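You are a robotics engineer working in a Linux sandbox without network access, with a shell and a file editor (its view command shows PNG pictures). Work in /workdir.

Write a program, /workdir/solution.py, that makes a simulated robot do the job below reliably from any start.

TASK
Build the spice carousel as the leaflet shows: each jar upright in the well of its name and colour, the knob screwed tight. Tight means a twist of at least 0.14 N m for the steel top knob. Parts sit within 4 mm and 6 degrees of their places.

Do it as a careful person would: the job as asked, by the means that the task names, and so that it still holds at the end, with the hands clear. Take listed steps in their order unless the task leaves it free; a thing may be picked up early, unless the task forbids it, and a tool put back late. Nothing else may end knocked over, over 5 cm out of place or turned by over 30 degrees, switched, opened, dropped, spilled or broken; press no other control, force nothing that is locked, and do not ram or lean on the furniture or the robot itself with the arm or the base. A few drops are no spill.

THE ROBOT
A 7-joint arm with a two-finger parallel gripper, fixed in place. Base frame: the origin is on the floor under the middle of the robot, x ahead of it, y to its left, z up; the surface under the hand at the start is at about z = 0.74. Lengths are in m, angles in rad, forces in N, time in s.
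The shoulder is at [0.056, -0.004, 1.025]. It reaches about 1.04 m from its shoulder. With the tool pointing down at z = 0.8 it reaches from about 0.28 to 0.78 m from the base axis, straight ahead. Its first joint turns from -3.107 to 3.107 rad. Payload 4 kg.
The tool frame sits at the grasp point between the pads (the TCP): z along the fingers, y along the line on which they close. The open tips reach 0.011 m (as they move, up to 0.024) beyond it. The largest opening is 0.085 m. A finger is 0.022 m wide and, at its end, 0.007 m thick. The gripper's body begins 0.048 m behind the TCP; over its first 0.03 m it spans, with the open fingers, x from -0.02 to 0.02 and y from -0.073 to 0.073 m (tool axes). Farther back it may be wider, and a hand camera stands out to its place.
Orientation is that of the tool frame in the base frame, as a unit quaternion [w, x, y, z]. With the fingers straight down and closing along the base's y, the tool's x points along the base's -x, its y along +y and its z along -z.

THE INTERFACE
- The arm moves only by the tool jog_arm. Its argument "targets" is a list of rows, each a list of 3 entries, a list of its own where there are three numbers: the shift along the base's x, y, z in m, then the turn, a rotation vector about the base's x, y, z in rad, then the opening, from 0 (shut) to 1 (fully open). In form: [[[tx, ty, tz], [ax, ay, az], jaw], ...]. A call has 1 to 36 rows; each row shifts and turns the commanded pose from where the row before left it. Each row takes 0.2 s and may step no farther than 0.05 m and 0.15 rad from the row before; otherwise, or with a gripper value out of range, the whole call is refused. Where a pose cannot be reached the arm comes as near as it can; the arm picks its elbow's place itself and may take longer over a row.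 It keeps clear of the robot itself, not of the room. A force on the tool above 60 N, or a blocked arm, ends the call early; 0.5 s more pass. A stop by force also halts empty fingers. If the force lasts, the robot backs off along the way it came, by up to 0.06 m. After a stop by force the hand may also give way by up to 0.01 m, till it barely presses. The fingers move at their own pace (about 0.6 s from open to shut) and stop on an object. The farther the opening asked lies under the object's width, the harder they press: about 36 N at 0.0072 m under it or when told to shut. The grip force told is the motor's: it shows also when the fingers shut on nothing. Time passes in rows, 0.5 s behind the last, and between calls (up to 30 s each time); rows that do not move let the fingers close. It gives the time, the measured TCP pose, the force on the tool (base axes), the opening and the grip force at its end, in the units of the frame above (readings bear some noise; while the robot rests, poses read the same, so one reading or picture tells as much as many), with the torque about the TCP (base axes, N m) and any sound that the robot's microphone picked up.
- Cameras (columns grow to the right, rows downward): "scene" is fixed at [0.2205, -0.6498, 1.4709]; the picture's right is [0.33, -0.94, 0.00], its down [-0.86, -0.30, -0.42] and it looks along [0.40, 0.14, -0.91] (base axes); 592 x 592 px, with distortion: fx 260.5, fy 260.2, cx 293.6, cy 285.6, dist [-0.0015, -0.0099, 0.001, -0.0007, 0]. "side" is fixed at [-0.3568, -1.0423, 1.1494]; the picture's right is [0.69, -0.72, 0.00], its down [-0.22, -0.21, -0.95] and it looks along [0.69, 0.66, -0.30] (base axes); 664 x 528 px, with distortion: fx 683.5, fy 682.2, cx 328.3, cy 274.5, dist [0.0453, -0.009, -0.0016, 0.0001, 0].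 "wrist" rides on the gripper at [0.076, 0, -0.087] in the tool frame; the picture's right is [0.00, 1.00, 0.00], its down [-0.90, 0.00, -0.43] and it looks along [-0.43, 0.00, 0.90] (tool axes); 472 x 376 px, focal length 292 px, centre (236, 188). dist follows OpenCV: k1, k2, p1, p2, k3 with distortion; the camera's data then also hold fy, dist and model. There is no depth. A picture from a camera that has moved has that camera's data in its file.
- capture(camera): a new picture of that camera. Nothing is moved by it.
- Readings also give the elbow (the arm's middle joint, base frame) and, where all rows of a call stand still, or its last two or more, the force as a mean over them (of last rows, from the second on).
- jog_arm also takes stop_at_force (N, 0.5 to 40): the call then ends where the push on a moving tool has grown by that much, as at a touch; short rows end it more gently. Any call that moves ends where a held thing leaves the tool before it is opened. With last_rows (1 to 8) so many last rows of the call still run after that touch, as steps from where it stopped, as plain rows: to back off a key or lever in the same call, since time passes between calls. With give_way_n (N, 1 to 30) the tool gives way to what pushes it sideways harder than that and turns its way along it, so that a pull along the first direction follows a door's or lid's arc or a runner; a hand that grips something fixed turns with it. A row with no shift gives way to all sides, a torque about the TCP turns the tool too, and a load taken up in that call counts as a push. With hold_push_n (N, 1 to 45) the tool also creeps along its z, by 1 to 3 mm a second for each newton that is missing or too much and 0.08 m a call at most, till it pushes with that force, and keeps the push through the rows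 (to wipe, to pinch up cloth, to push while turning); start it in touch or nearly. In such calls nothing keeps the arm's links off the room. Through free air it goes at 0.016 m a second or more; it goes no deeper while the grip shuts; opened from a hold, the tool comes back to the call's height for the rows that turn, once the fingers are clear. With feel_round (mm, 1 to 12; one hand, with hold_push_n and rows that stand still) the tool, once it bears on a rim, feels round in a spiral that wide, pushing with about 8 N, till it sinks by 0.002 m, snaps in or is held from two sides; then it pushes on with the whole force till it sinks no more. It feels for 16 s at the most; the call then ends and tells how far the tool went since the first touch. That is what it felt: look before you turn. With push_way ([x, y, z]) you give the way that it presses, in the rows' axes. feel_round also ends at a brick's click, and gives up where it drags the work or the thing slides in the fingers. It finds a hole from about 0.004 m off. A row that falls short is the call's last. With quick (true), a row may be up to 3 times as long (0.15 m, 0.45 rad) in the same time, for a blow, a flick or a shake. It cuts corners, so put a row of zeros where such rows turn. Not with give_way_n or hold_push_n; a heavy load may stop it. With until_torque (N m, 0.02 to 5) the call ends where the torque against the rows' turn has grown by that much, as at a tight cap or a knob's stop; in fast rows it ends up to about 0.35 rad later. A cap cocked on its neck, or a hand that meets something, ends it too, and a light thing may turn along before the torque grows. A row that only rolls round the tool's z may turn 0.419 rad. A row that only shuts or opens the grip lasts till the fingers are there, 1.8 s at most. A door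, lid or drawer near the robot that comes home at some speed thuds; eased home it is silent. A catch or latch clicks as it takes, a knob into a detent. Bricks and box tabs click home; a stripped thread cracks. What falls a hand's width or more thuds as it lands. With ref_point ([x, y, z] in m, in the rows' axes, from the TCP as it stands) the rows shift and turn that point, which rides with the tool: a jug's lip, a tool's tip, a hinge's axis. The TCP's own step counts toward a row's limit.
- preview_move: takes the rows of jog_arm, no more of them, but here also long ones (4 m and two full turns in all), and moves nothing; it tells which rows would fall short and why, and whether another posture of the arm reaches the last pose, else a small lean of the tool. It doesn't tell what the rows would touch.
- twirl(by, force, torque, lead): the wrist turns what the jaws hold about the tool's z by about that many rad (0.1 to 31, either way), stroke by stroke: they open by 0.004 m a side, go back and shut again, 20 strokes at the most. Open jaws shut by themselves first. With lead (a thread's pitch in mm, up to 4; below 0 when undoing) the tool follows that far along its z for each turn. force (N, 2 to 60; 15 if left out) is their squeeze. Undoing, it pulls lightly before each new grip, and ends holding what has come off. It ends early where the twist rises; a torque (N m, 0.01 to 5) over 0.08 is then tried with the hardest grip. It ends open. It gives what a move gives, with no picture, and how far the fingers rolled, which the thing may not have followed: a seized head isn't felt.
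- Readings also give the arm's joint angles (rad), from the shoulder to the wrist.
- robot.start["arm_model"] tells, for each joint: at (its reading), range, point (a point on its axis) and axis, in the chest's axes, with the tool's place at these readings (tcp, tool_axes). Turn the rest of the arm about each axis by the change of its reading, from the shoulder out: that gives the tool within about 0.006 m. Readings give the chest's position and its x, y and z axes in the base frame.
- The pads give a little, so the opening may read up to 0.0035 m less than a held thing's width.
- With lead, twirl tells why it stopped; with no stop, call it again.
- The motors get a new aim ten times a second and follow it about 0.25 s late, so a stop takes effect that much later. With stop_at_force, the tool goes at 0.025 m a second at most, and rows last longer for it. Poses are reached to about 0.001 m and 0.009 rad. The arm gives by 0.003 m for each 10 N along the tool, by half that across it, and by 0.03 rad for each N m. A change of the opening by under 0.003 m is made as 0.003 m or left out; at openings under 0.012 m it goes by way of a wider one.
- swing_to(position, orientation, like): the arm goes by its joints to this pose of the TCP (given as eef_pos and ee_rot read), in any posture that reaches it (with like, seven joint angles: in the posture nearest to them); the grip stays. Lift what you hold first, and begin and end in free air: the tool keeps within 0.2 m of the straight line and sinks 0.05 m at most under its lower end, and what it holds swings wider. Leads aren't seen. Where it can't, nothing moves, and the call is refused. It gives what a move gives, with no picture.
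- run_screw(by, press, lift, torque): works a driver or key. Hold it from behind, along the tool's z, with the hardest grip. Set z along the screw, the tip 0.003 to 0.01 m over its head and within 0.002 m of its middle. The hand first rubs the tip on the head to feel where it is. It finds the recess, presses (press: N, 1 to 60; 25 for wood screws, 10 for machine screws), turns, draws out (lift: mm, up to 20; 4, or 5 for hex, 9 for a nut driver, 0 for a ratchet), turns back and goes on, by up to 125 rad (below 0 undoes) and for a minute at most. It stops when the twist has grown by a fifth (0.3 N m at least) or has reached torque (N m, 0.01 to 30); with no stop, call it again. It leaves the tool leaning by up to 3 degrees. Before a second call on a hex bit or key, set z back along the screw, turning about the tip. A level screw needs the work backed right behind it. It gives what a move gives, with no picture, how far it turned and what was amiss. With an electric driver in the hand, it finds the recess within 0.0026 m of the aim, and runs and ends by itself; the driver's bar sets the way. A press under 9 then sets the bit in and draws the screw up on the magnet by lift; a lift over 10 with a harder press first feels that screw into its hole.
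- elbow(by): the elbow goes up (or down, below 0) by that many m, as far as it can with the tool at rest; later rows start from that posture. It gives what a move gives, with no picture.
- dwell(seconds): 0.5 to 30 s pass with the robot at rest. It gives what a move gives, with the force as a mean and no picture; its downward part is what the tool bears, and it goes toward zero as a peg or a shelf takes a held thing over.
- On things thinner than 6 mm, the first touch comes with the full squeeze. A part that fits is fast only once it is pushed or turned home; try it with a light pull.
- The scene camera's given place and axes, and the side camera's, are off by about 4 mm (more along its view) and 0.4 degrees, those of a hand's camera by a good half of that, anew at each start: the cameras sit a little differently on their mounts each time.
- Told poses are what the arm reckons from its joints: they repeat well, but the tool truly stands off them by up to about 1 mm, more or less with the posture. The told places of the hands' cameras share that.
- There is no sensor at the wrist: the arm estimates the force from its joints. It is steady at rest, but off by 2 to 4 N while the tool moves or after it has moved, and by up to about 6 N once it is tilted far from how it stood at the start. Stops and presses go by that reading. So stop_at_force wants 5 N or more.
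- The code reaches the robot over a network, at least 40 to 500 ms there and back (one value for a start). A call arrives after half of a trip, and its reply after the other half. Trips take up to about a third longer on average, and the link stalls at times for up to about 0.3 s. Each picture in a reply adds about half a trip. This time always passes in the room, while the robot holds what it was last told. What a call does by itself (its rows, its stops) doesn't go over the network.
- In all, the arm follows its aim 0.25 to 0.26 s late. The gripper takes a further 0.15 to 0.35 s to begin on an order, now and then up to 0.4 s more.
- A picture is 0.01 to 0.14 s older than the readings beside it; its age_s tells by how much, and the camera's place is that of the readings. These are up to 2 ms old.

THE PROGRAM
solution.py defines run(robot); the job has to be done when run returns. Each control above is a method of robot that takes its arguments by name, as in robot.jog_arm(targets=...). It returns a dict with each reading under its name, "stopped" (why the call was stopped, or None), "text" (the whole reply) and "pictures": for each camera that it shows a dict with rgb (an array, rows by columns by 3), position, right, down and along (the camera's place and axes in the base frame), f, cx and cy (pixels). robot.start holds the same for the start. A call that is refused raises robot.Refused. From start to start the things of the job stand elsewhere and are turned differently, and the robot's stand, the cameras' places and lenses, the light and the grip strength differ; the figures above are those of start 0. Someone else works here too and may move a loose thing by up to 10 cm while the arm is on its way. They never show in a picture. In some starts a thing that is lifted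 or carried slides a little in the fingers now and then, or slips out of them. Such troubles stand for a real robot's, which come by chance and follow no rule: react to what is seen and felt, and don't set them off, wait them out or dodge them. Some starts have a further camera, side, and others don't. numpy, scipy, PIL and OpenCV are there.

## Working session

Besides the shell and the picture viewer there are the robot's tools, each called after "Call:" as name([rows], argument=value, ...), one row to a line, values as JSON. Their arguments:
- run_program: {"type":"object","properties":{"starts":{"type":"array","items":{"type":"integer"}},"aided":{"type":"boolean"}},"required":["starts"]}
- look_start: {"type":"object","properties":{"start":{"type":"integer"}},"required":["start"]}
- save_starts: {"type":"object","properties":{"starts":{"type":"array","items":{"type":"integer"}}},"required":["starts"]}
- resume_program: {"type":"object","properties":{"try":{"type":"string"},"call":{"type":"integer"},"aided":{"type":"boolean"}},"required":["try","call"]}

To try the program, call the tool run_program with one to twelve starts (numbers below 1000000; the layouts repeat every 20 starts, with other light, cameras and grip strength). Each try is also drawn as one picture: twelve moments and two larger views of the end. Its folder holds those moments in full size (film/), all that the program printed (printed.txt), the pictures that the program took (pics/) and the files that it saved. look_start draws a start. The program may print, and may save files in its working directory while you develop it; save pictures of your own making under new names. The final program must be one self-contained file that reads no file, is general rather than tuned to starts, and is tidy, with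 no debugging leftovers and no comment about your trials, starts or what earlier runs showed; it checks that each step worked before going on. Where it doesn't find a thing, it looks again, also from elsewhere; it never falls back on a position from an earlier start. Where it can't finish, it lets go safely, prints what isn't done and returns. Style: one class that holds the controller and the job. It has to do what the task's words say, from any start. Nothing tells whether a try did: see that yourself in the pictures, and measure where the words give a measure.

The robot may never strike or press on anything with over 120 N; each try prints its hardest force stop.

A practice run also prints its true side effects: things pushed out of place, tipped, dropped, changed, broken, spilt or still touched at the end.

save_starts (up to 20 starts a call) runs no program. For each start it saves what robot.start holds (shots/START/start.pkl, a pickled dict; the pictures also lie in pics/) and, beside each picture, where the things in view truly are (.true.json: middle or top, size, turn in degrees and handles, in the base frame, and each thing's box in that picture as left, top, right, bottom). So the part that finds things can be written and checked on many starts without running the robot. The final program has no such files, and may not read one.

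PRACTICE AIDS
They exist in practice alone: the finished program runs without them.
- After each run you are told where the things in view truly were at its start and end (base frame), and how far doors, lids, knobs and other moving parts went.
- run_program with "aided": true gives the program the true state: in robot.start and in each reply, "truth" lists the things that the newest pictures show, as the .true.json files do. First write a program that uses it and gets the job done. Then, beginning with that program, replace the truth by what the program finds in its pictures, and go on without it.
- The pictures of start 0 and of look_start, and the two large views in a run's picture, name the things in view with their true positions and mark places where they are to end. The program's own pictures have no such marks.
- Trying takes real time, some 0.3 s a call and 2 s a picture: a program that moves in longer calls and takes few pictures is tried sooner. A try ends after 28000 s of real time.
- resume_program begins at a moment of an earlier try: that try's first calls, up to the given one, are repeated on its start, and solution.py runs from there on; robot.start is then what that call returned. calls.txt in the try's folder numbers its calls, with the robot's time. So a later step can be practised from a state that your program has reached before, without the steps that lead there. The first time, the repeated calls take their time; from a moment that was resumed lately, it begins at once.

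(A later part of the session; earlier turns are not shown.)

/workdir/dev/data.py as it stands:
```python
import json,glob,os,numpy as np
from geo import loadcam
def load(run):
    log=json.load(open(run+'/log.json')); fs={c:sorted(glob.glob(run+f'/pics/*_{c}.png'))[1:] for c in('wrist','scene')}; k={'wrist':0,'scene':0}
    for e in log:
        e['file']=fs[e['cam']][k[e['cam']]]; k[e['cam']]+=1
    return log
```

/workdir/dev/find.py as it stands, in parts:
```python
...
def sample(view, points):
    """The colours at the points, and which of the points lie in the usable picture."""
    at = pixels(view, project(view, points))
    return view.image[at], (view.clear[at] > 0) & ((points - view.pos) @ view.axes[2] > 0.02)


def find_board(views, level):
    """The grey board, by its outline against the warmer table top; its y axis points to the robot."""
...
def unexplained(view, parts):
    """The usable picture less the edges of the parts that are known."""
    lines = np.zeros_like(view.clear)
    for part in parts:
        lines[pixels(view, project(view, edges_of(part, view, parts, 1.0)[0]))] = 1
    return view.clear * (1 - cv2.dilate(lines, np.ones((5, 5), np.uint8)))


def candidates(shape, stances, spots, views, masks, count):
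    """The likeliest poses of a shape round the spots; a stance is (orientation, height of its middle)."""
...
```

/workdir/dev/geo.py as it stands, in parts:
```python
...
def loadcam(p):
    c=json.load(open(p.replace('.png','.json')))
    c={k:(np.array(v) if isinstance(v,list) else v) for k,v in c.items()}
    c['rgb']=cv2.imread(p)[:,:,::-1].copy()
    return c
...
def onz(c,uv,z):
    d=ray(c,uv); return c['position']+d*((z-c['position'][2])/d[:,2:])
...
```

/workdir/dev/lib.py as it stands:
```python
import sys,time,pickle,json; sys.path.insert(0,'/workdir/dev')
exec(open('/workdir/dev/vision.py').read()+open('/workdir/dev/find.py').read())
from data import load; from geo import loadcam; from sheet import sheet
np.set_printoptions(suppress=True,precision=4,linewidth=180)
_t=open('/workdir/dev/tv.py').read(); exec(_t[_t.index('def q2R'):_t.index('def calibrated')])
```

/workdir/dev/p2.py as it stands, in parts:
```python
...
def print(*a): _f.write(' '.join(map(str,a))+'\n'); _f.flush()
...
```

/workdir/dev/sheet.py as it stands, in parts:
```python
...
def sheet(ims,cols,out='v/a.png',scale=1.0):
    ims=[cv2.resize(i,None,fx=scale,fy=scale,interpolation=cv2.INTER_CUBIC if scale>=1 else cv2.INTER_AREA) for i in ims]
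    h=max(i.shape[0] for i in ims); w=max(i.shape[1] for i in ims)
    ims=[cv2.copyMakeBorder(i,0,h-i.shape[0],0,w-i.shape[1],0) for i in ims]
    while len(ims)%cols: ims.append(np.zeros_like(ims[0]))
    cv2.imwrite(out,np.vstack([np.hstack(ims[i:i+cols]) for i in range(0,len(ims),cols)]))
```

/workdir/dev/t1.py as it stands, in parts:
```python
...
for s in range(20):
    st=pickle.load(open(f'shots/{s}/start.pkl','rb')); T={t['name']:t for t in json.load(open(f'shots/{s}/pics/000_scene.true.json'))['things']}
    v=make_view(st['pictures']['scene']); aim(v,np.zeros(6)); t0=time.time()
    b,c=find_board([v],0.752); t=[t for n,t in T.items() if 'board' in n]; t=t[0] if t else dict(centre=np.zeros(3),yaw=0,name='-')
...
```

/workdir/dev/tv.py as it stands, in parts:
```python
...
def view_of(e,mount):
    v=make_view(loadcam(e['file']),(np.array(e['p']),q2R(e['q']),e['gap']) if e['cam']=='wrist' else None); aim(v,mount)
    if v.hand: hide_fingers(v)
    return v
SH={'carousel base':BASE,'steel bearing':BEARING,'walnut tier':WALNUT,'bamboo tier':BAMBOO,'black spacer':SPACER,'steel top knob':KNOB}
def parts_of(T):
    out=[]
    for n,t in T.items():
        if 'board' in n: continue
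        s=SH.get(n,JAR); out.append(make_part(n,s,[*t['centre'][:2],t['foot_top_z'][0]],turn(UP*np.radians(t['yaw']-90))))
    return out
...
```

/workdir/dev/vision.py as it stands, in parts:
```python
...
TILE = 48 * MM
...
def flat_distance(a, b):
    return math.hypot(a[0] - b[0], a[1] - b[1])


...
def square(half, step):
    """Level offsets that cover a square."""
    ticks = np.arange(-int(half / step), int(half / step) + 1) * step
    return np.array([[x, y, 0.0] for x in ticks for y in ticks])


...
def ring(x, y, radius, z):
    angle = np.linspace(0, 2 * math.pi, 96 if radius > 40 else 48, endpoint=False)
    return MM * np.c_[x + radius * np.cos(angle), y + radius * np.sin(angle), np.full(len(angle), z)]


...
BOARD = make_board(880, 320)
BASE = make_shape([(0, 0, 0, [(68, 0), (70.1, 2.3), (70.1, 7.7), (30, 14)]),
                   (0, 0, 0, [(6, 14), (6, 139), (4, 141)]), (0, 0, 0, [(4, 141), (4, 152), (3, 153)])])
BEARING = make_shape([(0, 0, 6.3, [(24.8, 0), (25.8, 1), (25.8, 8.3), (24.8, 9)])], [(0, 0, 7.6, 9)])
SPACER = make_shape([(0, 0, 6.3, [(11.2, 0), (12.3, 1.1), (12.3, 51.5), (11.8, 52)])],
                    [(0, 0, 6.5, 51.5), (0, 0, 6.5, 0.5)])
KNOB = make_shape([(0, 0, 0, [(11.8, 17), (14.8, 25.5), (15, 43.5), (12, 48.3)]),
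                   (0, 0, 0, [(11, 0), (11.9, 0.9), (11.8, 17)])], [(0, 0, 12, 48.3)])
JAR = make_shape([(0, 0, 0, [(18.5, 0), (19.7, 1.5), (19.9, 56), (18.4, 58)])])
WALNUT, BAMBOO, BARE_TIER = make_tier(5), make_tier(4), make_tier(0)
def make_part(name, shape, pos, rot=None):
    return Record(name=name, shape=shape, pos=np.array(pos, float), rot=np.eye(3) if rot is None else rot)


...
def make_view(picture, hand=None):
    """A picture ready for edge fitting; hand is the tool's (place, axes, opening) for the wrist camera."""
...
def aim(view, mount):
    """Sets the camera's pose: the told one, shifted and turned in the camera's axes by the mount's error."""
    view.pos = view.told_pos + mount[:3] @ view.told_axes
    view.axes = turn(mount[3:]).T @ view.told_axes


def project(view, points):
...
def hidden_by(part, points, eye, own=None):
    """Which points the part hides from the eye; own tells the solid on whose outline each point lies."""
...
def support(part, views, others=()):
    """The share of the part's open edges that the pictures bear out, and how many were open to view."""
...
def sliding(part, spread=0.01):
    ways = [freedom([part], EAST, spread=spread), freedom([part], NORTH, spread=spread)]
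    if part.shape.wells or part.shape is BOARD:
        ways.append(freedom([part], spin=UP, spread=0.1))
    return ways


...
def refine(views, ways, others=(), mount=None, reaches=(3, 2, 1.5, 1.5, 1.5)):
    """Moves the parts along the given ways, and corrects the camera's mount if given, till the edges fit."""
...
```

View /workdir/v/a.png

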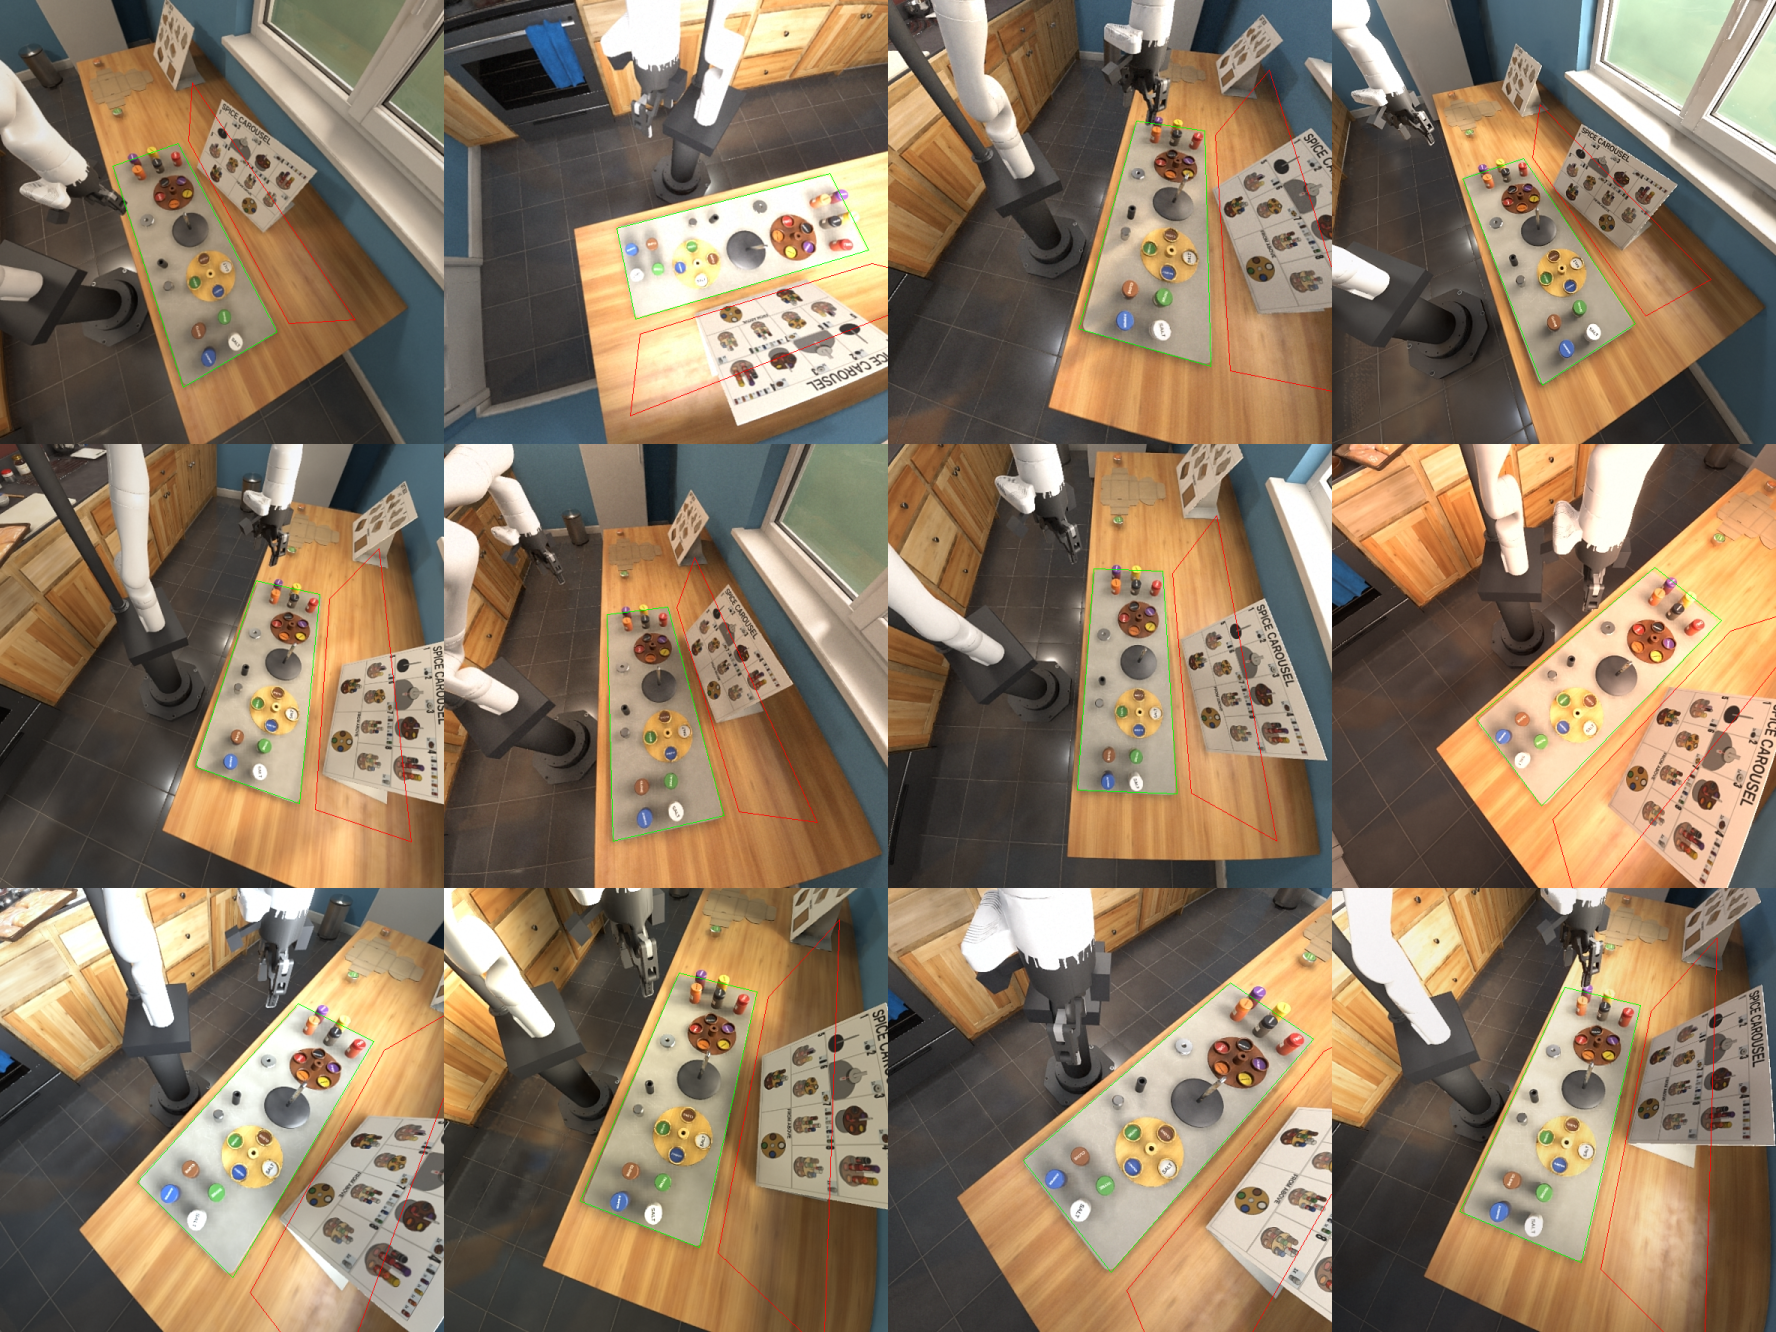

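```bash
cd /workdir; cat > dev/t2.py <<'EOF'
from lib import *
ims=[]
for s in range(20):
    st=pickle.load(open(f'shots/{s}/start.pkl','rb'))
    v=make_view(st['pictures']['scene']); aim(v,np.zeros(6))
    b,c=find_board([v],0.752)
    X,Y=np.meshgrid(np.arange(0.45,-0.45,-0.002),np.arange(-0.40,-0.06,0.002))
    P=np.stack([X,Y,np.full_like(X,-0.012)],-1)@b.rot.T+b.pos; uv=project(v,P).astype(np.float32)
    im=cv2.remap(v.rgb.astype(np.uint8)[:,:,::-1].copy(),uv[...,0],uv[...,1],cv2.INTER_LINEAR)
    for y in (-0.16,-0.18,-0.2,-0.22): im[int(round((y+0.4)/0.002)),::3]=(255,0,0)
    cv2.putText(im,str(s),(5,20),0,0.7,(0,0,255),2); ims.append(im)
sheet(ims,4)
EOF
python dev/t2.py; python - <<'EOF'
import cv2,os
ims=[cv2.imread(f'/workdir/shots/{s}/pics/000_side.png') for s in range(20) if os.path.exists(f'/workdir/shots/{s}/pics/000_side.png')]
print([s for s in range(20) if os.path.exists(f'/workdir/shots/{s}/pics/000_side.png')])
EOF
```

```text
[0, 1, 2, 3, 4, 5, 6, 7, 8, 9, 10, 11, 12, 13, 14, 15, 16, 17, 18, 19]
```

View /workdir/v/a.png

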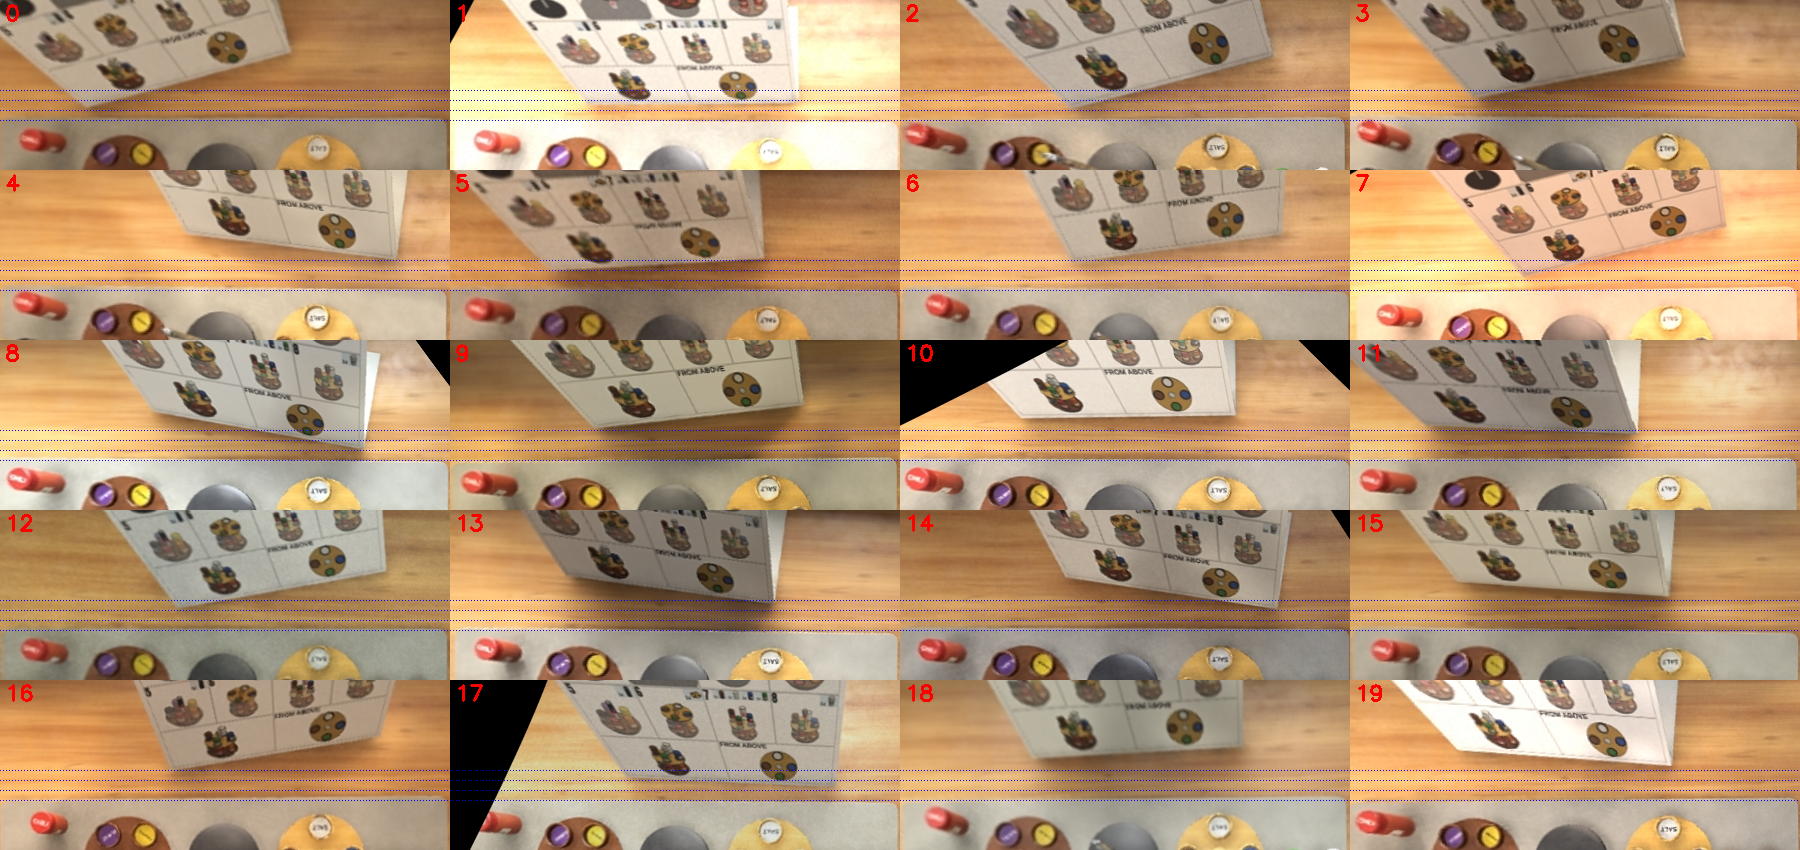

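```bash
cd /workdir; python - <<'EOF'
import sys; sys.path.insert(0,'dev')
from geo import *
c=loadcam('start0/pics/000_scene.png')
a=np.array([0.728,-0.369]); b=np.array([0.532,-0.729]); d=(b-a)/np.linalg.norm(b-a); n=np.array([-d[1],d[0]])
for z in (0.99,1.01,1.03):
    P=onz(c,[(297,133),(451,230)],z); print(z,P.round(3),(P[:,:2]-a)@n,(P[:,:2]-a)@d)
EOF
cat > dev/t3.py <<'EOF'
from lib import *
for s in [1,2,3,7,13,16]:
    L=load(f'runs/005_start{s}'); mount=np.zeros(6)
    E=[e for e in L if e['tag'] in('survey',)]; views=[view_of(e,mount) for e in E]; ref=parts_of(E[0]['truth'])
    st=pickle.load(open(f'shots/{s}/start.pkl','rb')); v=make_view(st['pictures']['scene']); aim(v,np.zeros(6)); board,c=find_board([v],0.752)
    spots=[board.pos+board.rot@[x,y,0] for x in np.arange(-0.456,0.46,TILE) for y in np.arange(-0.168,0.17,TILE)]
    known=[]
    print('==',s)
    for shape,n in ((BASE,1),(BARE_TIER,2),(JAR,9),(SPACER,1),(BEARING,1),(KNOB,1)):
        t0=time.time(); masks=[unexplained(v,known) for v in views]
        C=candidates(shape,[(np.eye(3),0.752+shape.height/2)],spots,views,masks,n+3); t1=time.time()
        out=[]
        for c in C:
            refine(views,sliding(c),known,None,(4,3,2,1.5)); c.sup=support(c,views,known)
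            r=min(ref,key=lambda r:flat_distance(r.pos,c.pos)); out.append('%.2f/%.2f/%d%s'%(c.score,c.sup[0],c.sup[1],r.name[:4] if flat_distance(r.pos,c.pos)<0.004 else '-'))
        print(round(t1-t0,1),round(time.time()-t1,1),' '.join(out))
        known+=[r for r in ref if r.shape is shape or shape is BARE_TIER and r.shape.wells]
        refine(views,[w for p in known for w in sliding(p)],known,mount,(5,3,2,1.5))
EOF
python dev/t3.py
```

```text
0.99 [[ 0.88  -0.432  0.99 ]
 [ 0.679 -0.869  0.99 ]] [0.16343325 0.19590034] [-0.01728639  0.46245754]
1.01 [[ 0.852 -0.441  1.01 ]
 [ 0.66  -0.86   1.01 ]] [0.14368342 0.17480024] [0.00378138 0.46357339]
1.03 [[ 0.825 -0.45   1.03 ]
 [ 0.641 -0.851  1.03 ]] [0.12393358 0.15370014] [0.02484915 0.46468924]
== 1
0.7 0.1 0.60/0.64/481caro 0.23/0.24/239- 0.22/0.24/253- 0.19/0.18/248-
0.8 0.1 0.71/0.83/460waln 0.64/0.77/471bamb 0.25/0.24/444- 0.25/0.23/493- 0.25/0.24/435-
0.7 0.2 0.66/0.89/109chil 0.63/0.85/91caye 0.62/0.91/98clov 0.60/0.80/103thym 0.54/0.76/97pepp 0.48/0.69/61juni 0.44/0.66/56suma 0.40/0.69/60turm 0.36/0.39/144- 0.34/0.25/80- 0.33/0.59/62salt 0.33/0.26/67-
1.2 0.1 0.67/0.85/151blac 0.40/0.51/94stee 0.27/0.20/80- 0.24/0.27/73-
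0.8 0.1 0.63/0.78/165stee 0.43/0.41/92- 0.43/0.40/98- 0.41/0.42/63-
1.3 0.1 0.53/0.75/124stee 0.29/0.34/59- 0.28/0.30/93- 0.27/0.32/93-
== 2
0.7 0.1 0.41/0.84/484caro 0.17/0.29/488- 0.17/0.23/424- 0.15/0.23/239-
0.7 0.1 0.64/0.89/467waln 0.35/0.77/467bamb 0.29/0.36/464- 0.28/0.34/461- 0.21/0.22/435-
0.8 0.2 0.66/0.83/95caye 0.62/0.94/118chil 0.56/0.91/96clov 0.55/0.82/98thym 0.50/0.84/104pepp 0.44/0.72/60salt 0.42/0.76/62turm 0.42/0.65/58juni 0.40/0.77/59suma 0.27/0.30/82- 0.24/0.16/96- 0.23/0.24/77-
1.2 0.1 0.59/0.90/153blac 0.36/0.58/84stee 0.28/0.29/81- 0.19/0.24/75-
0.8 0.1 0.52/0.79/167stee 0.31/0.34/95- 0.30/0.35/64- 0.30/0.36/91-
1.1 0.1 0.48/0.79/109stee 0.21/0.19/120- 0.20/0.00/0turm 0.19/0.00/0-
== 3
0.7 0.1 0.47/0.64/483caro 0.19/0.22/241- 0.19/0.23/442- 0.18/0.21/450-
0.9 0.1 0.63/0.90/466waln 0.59/0.81/472bamb 0.34/0.40/463- 0.23/0.22/444- 0.22/0.29/456-
0.7 0.2 0.63/0.87/91caye 0.61/0.90/105chil 0.57/0.90/91clov 0.51/0.78/99thym 0.46/0.78/55turm 0.46/0.72/56juni 0.42/0.73/56suma 0.41/0.73/95pepp 0.39/0.69/61salt 0.28/0.29/87- 0.28/0.41/71- 0.27/0.17/75-
1.0 0.1 0.50/0.90/153blac 0.33/0.54/94stee 0.25/0.23/85- 0.21/0.30/80-
0.7 0.1 0.54/0.80/171stee 0.41/0.39/89- 0.40/0.42/90- 0.37/0.42/57-
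1.2 0.1 0.43/0.71/122stee 0.24/0.27/119- 0.23/0.18/114- 0.22/0.39/71-
== 7
0.7 0.1 0.51/0.78/481caro 0.22/0.26/247- 0.22/0.32/484- 0.20/0.26/243-
0.7 0.1 0.66/0.88/466waln 0.49/0.79/468bamb 0.35/0.31/462- 0.24/0.23/506- 0.24/0.25/443-
0.7 0.2 0.67/0.89/91caye 0.63/0.93/96clov 0.61/0.83/98thym 0.60/0.95/117chil 0.54/0.83/101pepp 0.48/0.73/58juni 0.42/0.64/60turm 0.41/0.71/59salt 0.41/0.73/56suma 0.37/0.31/82- 0.33/0.26/79- 0.33/0.41/105-
1.1 0.1 0.49/0.90/148blac 0.37/0.54/93stee 0.36/0.28/81- 0.27/0.15/77-
0.8 0.1 0.57/0.80/167stee 0.44/0.40/90- 0.42/0.37/97- 0.38/0.43/89-
1.3 0.1 0.51/0.78/118stee 0.30/0.35/76- 0.30/0.20/118- 0.28/0.40/75-
== 13
0.7 0.1 0.48/0.80/483caro 0.34/0.80/483caro 0.33/0.38/482- 0.22/0.26/234-
0.9 0.1 0.53/0.84/474waln 0.46/0.72/463bamb 0.27/0.24/446- 0.25/0.27/456- 0.23/0.26/447-
0.8 0.2 0.63/0.90/109chil 0.62/0.86/99caye 0.59/0.80/87clov 0.56/0.75/96thym 0.51/0.75/104pepp 0.50/0.80/50juni 0.39/0.28/88- 0.37/0.63/61turm 0.34/0.28/79- 0.32/0.22/66- 0.31/0.39/54- 0.31/0.26/96-
1.1 0.1 0.55/0.86/153blac 0.36/0.54/91stee 0.32/0.28/84- 0.29/0.19/78-
0.8 0.1 0.50/0.80/161stee 0.49/0.38/100- 0.47/0.38/86- 0.44/0.44/56-
1.1 0.1 0.48/0.72/126stee 0.33/0.33/61- 0.30/0.28/115- 0.29/0.31/52-
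== 16
0.7 0.1 0.40/0.80/483caro 0.32/0.38/482- 0.23/0.43/487- 0.17/0.20/446-
0.7 0.1 0.45/0.88/466waln 0.38/0.81/470bamb 0.27/0.32/462- 0.26/0.37/474bamb 0.24/0.23/502-
0.7 0.2 0.65/0.86/94caye 0.58/0.91/108chil 0.54/0.82/100thym 0.54/0.91/93clov 0.47/0.73/59turm 0.47/0.79/98pepp 0.40/0.71/58suma 0.40/0.73/56juni 0.36/0.63/60salt 0.33/0.32/81- 0.32/0.28/80- 0.26/0.28/80-
1.1 0.1 0.61/0.92/151blac 0.34/0.58/92stee 0.31/0.30/83- 0.29/0.24/84-
0.8 0.1 0.56/0.79/167stee 0.41/0.45/91- 0.38/0.39/84- 0.37/0.30/52-
1.2 0.1 0.44/0.79/118stee 0.33/0.36/73- 0.30/0.33/87- 0.23/0.19/122-
```

```bash
cd /workdir; cat >> dev/find.py <<'EOF'


def open_colours(view, points, parts):
    """The colours at those points that the camera sees."""
    colours, usable = sample(view, points)
    for part in parts:
        usable &= ~hidden_by(part, points, view.pos)
    return colours[usable]


def tint(points, views, board, parts):
    """The colour of a patch as a share of the grey of the board near it; None where no picture shows it."""
    ground = square(0.1, 0.01) + (points.mean(0) - board.pos) @ board.rot * [1, 1, 0]
    ground = ground[(np.abs(ground[:, :2]) < BOARD.half - 0.005).all(1)] @ board.rot.T + board.pos
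    shares = []
    for view in views:
        colours, greys = open_colours(view, points, parts), open_colours(view, ground, parts)
        if len(colours) and len(greys) > 10:
            shares.append(colours / np.percentile(greys, 70, axis=0))
    return np.median(np.vstack(shares), axis=0) if shares else None


def lid_tint(jar, views, board, parts):
    points = np.vstack([ring(0, 0, 14, 59), ring(0, 0, 21, 53), ring(0, 0, 21, 50)])
    return tint(points @ jar.rot.T + jar.pos, views, board, parts)


def well_tint(tier, well, views, board, parts):
    return tint((ring(0, 0, 14, 1) + well) @ tier.rot.T + tier.pos, views, board, parts)
EOF
cat > dev/t4.py <<'EOF'
from lib import *
from collections import defaultdict
D=defaultdict(list)
for s in [1,2,3,7,13,16]:
    L=load(f'runs/005_start{s}'); mount,PP=pickle.load(open(f'dev/cal{s}.pkl','rb'))
    E=[e for e in L if e['tag'] in('survey',)]; views=[view_of(e,mount) for e in E]; parts=[make_part(n,SH.get(n,JAR),p,r) for n,p,r in PP]
    st=pickle.load(open(f'shots/{s}/start.pkl','rb')); v=make_view(st['pictures']['scene']); aim(v,np.zeros(6)); board,c=find_board([v],0.752)
    for p in parts:
        if p.shape is JAR: D[p.name].append(lid_tint(p,views,board,parts))
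        for w,n in zip(p.shape.wells,'chili cayenne turmeric sumac pepper'.split() if p.shape is WALNUT else 'thyme juniper salt clove'.split()): D[n+' well'].append(well_tint(p,w,views,board,parts))
for k in sorted(D): print('%14s'%k,'  '.join('%.2f %.2f %.2f |'%tuple(c) for c in D[k]))
EOF
python dev/t4.py
```

```text
   cayenne jar 1.07 0.88 0.67 |  1.26 0.82 0.43 |  1.26 0.85 0.53 |  1.15 0.86 0.55 |  1.10 0.93 0.73 |  1.28 0.89 0.53 |
  cayenne well 1.04 0.64 0.35 |  1.03 0.58 0.28 |  1.00 0.56 0.24 |  1.06 0.65 0.37 |  1.00 0.64 0.39 |  1.05 0.61 0.30 |
     chili jar 1.04 0.54 0.54 |  1.15 0.54 0.52 |  1.11 0.51 0.48 |  1.00 0.54 0.54 |  1.06 0.66 0.68 |  1.10 0.50 0.47 |
    chili well 0.95 0.39 0.39 |  0.87 0.33 0.32 |  0.87 0.30 0.28 |  0.93 0.40 0.40 |  0.92 0.42 0.42 |  0.90 0.34 0.34 |
     clove jar 0.82 0.60 0.46 |  0.96 0.65 0.48 |  0.83 0.56 0.40 |  0.82 0.58 0.46 |  0.86 0.64 0.51 |  0.84 0.57 0.43 |
    clove well 0.64 0.46 0.37 |  0.56 0.41 0.33 |  0.58 0.40 0.28 |  0.66 0.49 0.40 |  0.63 0.49 0.42 |  0.63 0.43 0.32 |
   juniper jar 0.48 0.73 1.10 |  0.56 0.84 1.43 |  0.47 0.75 1.34 |  0.48 0.71 1.18 |  0.53 0.76 1.07 |  0.47 0.71 1.20 |
  juniper well 0.39 0.51 0.87 |  0.38 0.50 0.91 |  0.34 0.47 0.88 |  0.44 0.55 0.92 |  0.43 0.53 0.86 |  0.38 0.52 0.96 |
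    pepper jar 0.49 0.49 0.52 |  0.41 0.41 0.43 |  0.44 0.44 0.47 |  0.48 0.45 0.47 |  0.53 0.50 0.53 |  0.45 0.43 0.44 |
   pepper well 0.34 0.34 0.37 |  0.31 0.31 0.33 |  0.27 0.27 0.30 |  0.38 0.38 0.41 |  0.40 0.41 0.44 |  0.35 0.35 0.38 |
      salt jar 1.03 1.05 1.09 |  1.37 1.38 1.39 |  1.25 1.29 1.35 |  1.08 1.19 1.25 |  1.04 1.02 1.05 |  1.12 1.17 1.21 |
     salt well 1.05 1.08 1.13 |  1.11 1.14 1.20 |  1.03 1.05 1.09 |  1.06 1.09 1.13 |  0.94 0.94 0.97 |  1.11 1.15 1.21 |
     sumac jar 0.85 0.60 1.06 |  0.79 0.54 1.02 |  0.84 0.57 1.04 |  0.82 0.58 1.09 |  0.86 0.62 1.07 |  0.89 0.61 1.07 |
    sumac well 0.64 0.49 0.81 |  0.58 0.43 0.78 |  0.57 0.42 0.77 |  0.64 0.49 0.80 |  0.67 0.57 0.81 |  0.60 0.46 0.77 |
     thyme jar 0.58 0.91 0.56 |  0.60 0.97 0.56 |  0.56 0.95 0.51 |  0.56 0.93 0.53 |  0.62 0.96 0.60 |  0.55 0.89 0.50 |
    thyme well 0.45 0.73 0.40 |  0.37 0.60 0.36 |  0.40 0.68 0.35 |  0.48 0.74 0.43 |  0.52 0.74 0.50 |  0.43 0.72 0.37 |
  turmeric jar 1.11 1.10 0.99 |  1.12 1.01 0.62 |  1.19 1.05 0.76 |  1.08 1.11 0.86 |  1.05 1.02 0.96 |  1.24 1.26 0.91 |
 turmeric well 1.05 0.98 0.41 |  1.01 0.91 0.31 |  1.04 0.92 0.29 |  1.06 0.97 0.40 |  1.07 0.96 0.45 |  1.08 0.97 0.35 |
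```

```bash
cd /workdir; cat >> dev/t4.py <<'EOF'
D=defaultdict(list)
for s in [1,2,3,7,13,16]:
    L=load(f'runs/005_start{s}'); mount,PP=pickle.load(open(f'dev/cal{s}.pkl','rb'))
    E=[e for e in L if e['tag'] in('survey',)]; views=[view_of(e,mount) for e in E]; parts=[make_part(n,SH.get(n,JAR),p,r) for n,p,r in PP]
    st=pickle.load(open(f'shots/{s}/start.pkl','rb')); v=make_view(st['pictures']['scene']); aim(v,np.zeros(6)); board,c=find_board([v],0.752)
    for p in parts:
        if p.shape is JAR:
            for nm,zs in(('band',(50,52)),('body',(8,20,36,42))):
                P=np.vstack([ring(0,0,20,z) for z in zs]); N=P*[1,1,0]/0.02; P=P+p.pos; out=[]
                for v in views:
                    f=((v.pos-P)*N).sum(1)/np.linalg.norm(v.pos-P,axis=1)>0.15
                    if f.any():
                        t=tint(P[f]+N[f]*0.001,[v],board,parts)
                        if t is not None: out.append(t)
                D[p.name+nm].append(np.mean(out,0) if out else np.zeros(3))
print()
for k in sorted(D): print('%16s'%k,'  '.join('%.2f %.2f %.2f |'%tuple(c) for c in D[k]))
EOF
python dev/t4.py | tail -18
```

```text
 cayenne jarband 1.00 0.60 0.38 |  0.88 0.50 0.22 |  1.05 0.59 0.27 |  0.93 0.57 0.24 |  0.86 0.57 0.30 |  1.10 0.60 0.27 |
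 cayenne jarbody 0.90 0.56 0.42 |  0.74 0.46 0.30 |  0.83 0.52 0.37 |  0.79 0.53 0.36 |  0.75 0.48 0.36 |  0.91 0.58 0.41 |
   chili jarband 0.62 0.27 0.24 |  0.64 0.27 0.22 |  0.62 0.27 0.22 |  0.55 0.25 0.21 |  0.50 0.25 0.22 |  0.63 0.28 0.23 |
   chili jarbody 0.61 0.43 0.38 |  0.66 0.42 0.36 |  0.62 0.40 0.34 |  0.56 0.38 0.33 |  0.51 0.35 0.30 |  0.66 0.42 0.35 |
   clove jarband 0.55 0.39 0.29 |  0.92 0.58 0.36 |  0.63 0.44 0.31 |  0.61 0.43 0.31 |  0.57 0.39 0.32 |  0.59 0.41 0.29 |
   clove jarbody 0.53 0.43 0.37 |  0.65 0.50 0.40 |  0.58 0.48 0.42 |  0.59 0.47 0.39 |  0.54 0.45 0.39 |  0.56 0.45 0.37 |
 juniper jarband 0.41 0.44 0.70 |  0.49 0.64 1.08 |  0.47 0.52 0.87 |  0.41 0.48 0.79 |  0.41 0.46 0.68 |  0.42 0.50 0.79 |
 juniper jarbody 0.45 0.45 0.53 |  0.47 0.45 0.54 |  0.54 0.55 0.64 |  0.49 0.48 0.57 |  0.50 0.50 0.55 |  0.51 0.50 0.60 |
  pepper jarband 0.36 0.30 0.28 |  0.31 0.27 0.26 |  0.36 0.29 0.26 |  0.32 0.27 0.26 |  0.30 0.26 0.24 |  0.33 0.27 0.24 |
  pepper jarbody 0.52 0.45 0.42 |  0.52 0.47 0.44 |  0.54 0.47 0.44 |  0.46 0.40 0.37 |  0.43 0.37 0.33 |  0.51 0.45 0.41 |
    salt jarband 0.75 0.74 0.76 |  1.07 1.05 1.07 |  0.93 0.91 0.94 |  0.78 0.78 0.82 |  0.66 0.64 0.67 |  0.91 0.89 0.90 |
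    salt jarbody 0.63 0.62 0.61 |  0.78 0.78 0.80 |  0.74 0.73 0.73 |  0.67 0.67 0.67 |  0.61 0.59 0.58 |  0.73 0.71 0.71 |
   sumac jarband 0.65 0.45 0.69 |  0.54 0.38 0.54 |  0.68 0.44 0.73 |  0.57 0.38 0.57 |  0.57 0.39 0.61 |  0.69 0.44 0.72 |
   sumac jarbody 0.73 0.54 0.58 |  0.54 0.37 0.37 |  0.71 0.51 0.54 |  0.65 0.49 0.50 |  0.61 0.43 0.45 |  0.73 0.54 0.57 |
   thyme jarband 0.39 0.47 0.32 |  0.46 0.60 0.36 |  0.40 0.52 0.33 |  0.39 0.50 0.31 |  0.35 0.45 0.29 |  0.40 0.51 0.30 |
   thyme jarbody 0.52 0.50 0.42 |  0.65 0.64 0.53 |  0.57 0.57 0.46 |  0.55 0.53 0.44 |  0.48 0.47 0.39 |  0.59 0.57 0.45 |
turmeric jarband 0.81 0.65 0.29 |  0.92 0.77 0.29 |  0.88 0.69 0.30 |  0.72 0.58 0.25 |  0.68 0.53 0.26 |  0.87 0.70 0.31 |
turmeric jarbody 0.67 0.53 0.35 |  0.68 0.54 0.35 |  0.76 0.62 0.46 |  0.60 0.47 0.29 |  0.53 0.38 0.25 |  0.73 0.58 0.38 |
```

```bash
cd /workdir; python - <<'EOF'
import sys; sys.path.insert(0,'dev')
from lib import *
L=load('runs/005_start2')
ims=[cv2.imread(e['file']) for e in L if e['tag']=='carried']
print(len(ims))
sheet(ims[:14]+[cv2.imread(f) for f in sorted(__import__('glob').glob('runs/006_start0/pics/*_wrist.png'))[-2:]],4,scale=0.95)
EOF
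tail -12 runs/005_start2/out.txt | cut -c1-330; ls runs/005_start2; tail -5 runs/005_start2/printed.txt
```

```text
14
   truth [0.231, -0.468, 0.959] 0 exp [ 0.2316 -0.4672  0.9354]
carried 497.8 [0.4463, -0.4559, 0.9856] F [1.3, -1.5, -0.9] gap 0.0301 35.2  
   truth [0.446, -0.456, 0.958] 0 exp [ 0.4467 -0.455   0.9344]
  down to 0.9100: 0.9095 501.6 [0.4461, -0.4549, 0.9607] F [2.4, -0.8, 1.2] gap 0.0301 35.4  
STOP FSTOP
  down to 0.8800: 0.9003 505.5 [0.447, -0.4545, 0.9515] F [1.0, -0.7, 1.9] gap 0.0301 34.6 FSTOP
twirl 568.0 [0.4467, -0.4542, 0.9488] F [1.3, 0.7, 2.0] gap 0.0448 0.1  {'mean force': [1.28, 0.6, 1.83], 'fingers rolled': 15.882, 'strokes': 6}
{'name': 'steel top knob', 'centre': [0.447, -0.454, 0.921], 'size': [0.03, 0.03, 0.048], 'yaw': 34.0, 'tilt': 0, 'foot_top_z': [0.897, 0.945]}
twirl 628.7 [0.4466, -0.4541, 0.9473] F [0.9, -0.3, 2.3] gap 0.0448 0.1  {'mean force': [1.07, -0.61, 2.21], 'fingers rolled': 12.566, 'strokes': 5}
{'name': 'steel top knob', 'centre': [0.447, -0.454, 0.918], 'size': [0.03, 0.03, 0.048], 'yaw': 34.0, 'tilt': 0, 'foot_top_z': [0.894, 0.942]}
twirl 683.1 [0.4469, -0.4544, 0.9467] F [2.1, 1.5, 2.0] gap 0.0444 0.0 the twist at the wrist rose to the torque asked for {'mean force': [2.09, 1.31, 1.96], 'fingers rolled': 8.587, 'strokes': 5}
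{'name': 'steel top knob', 'centre': [0.447, -0.454, 0.916], 'size': [0.03, 0.03, 0.048], 'yaw': -131.0, 'tilt': 0, 'foot_top_z': [0.892, 0.94]}
calls.txt
film
film.png
log.json
out.txt
pics
printed.txt
solution.py
```

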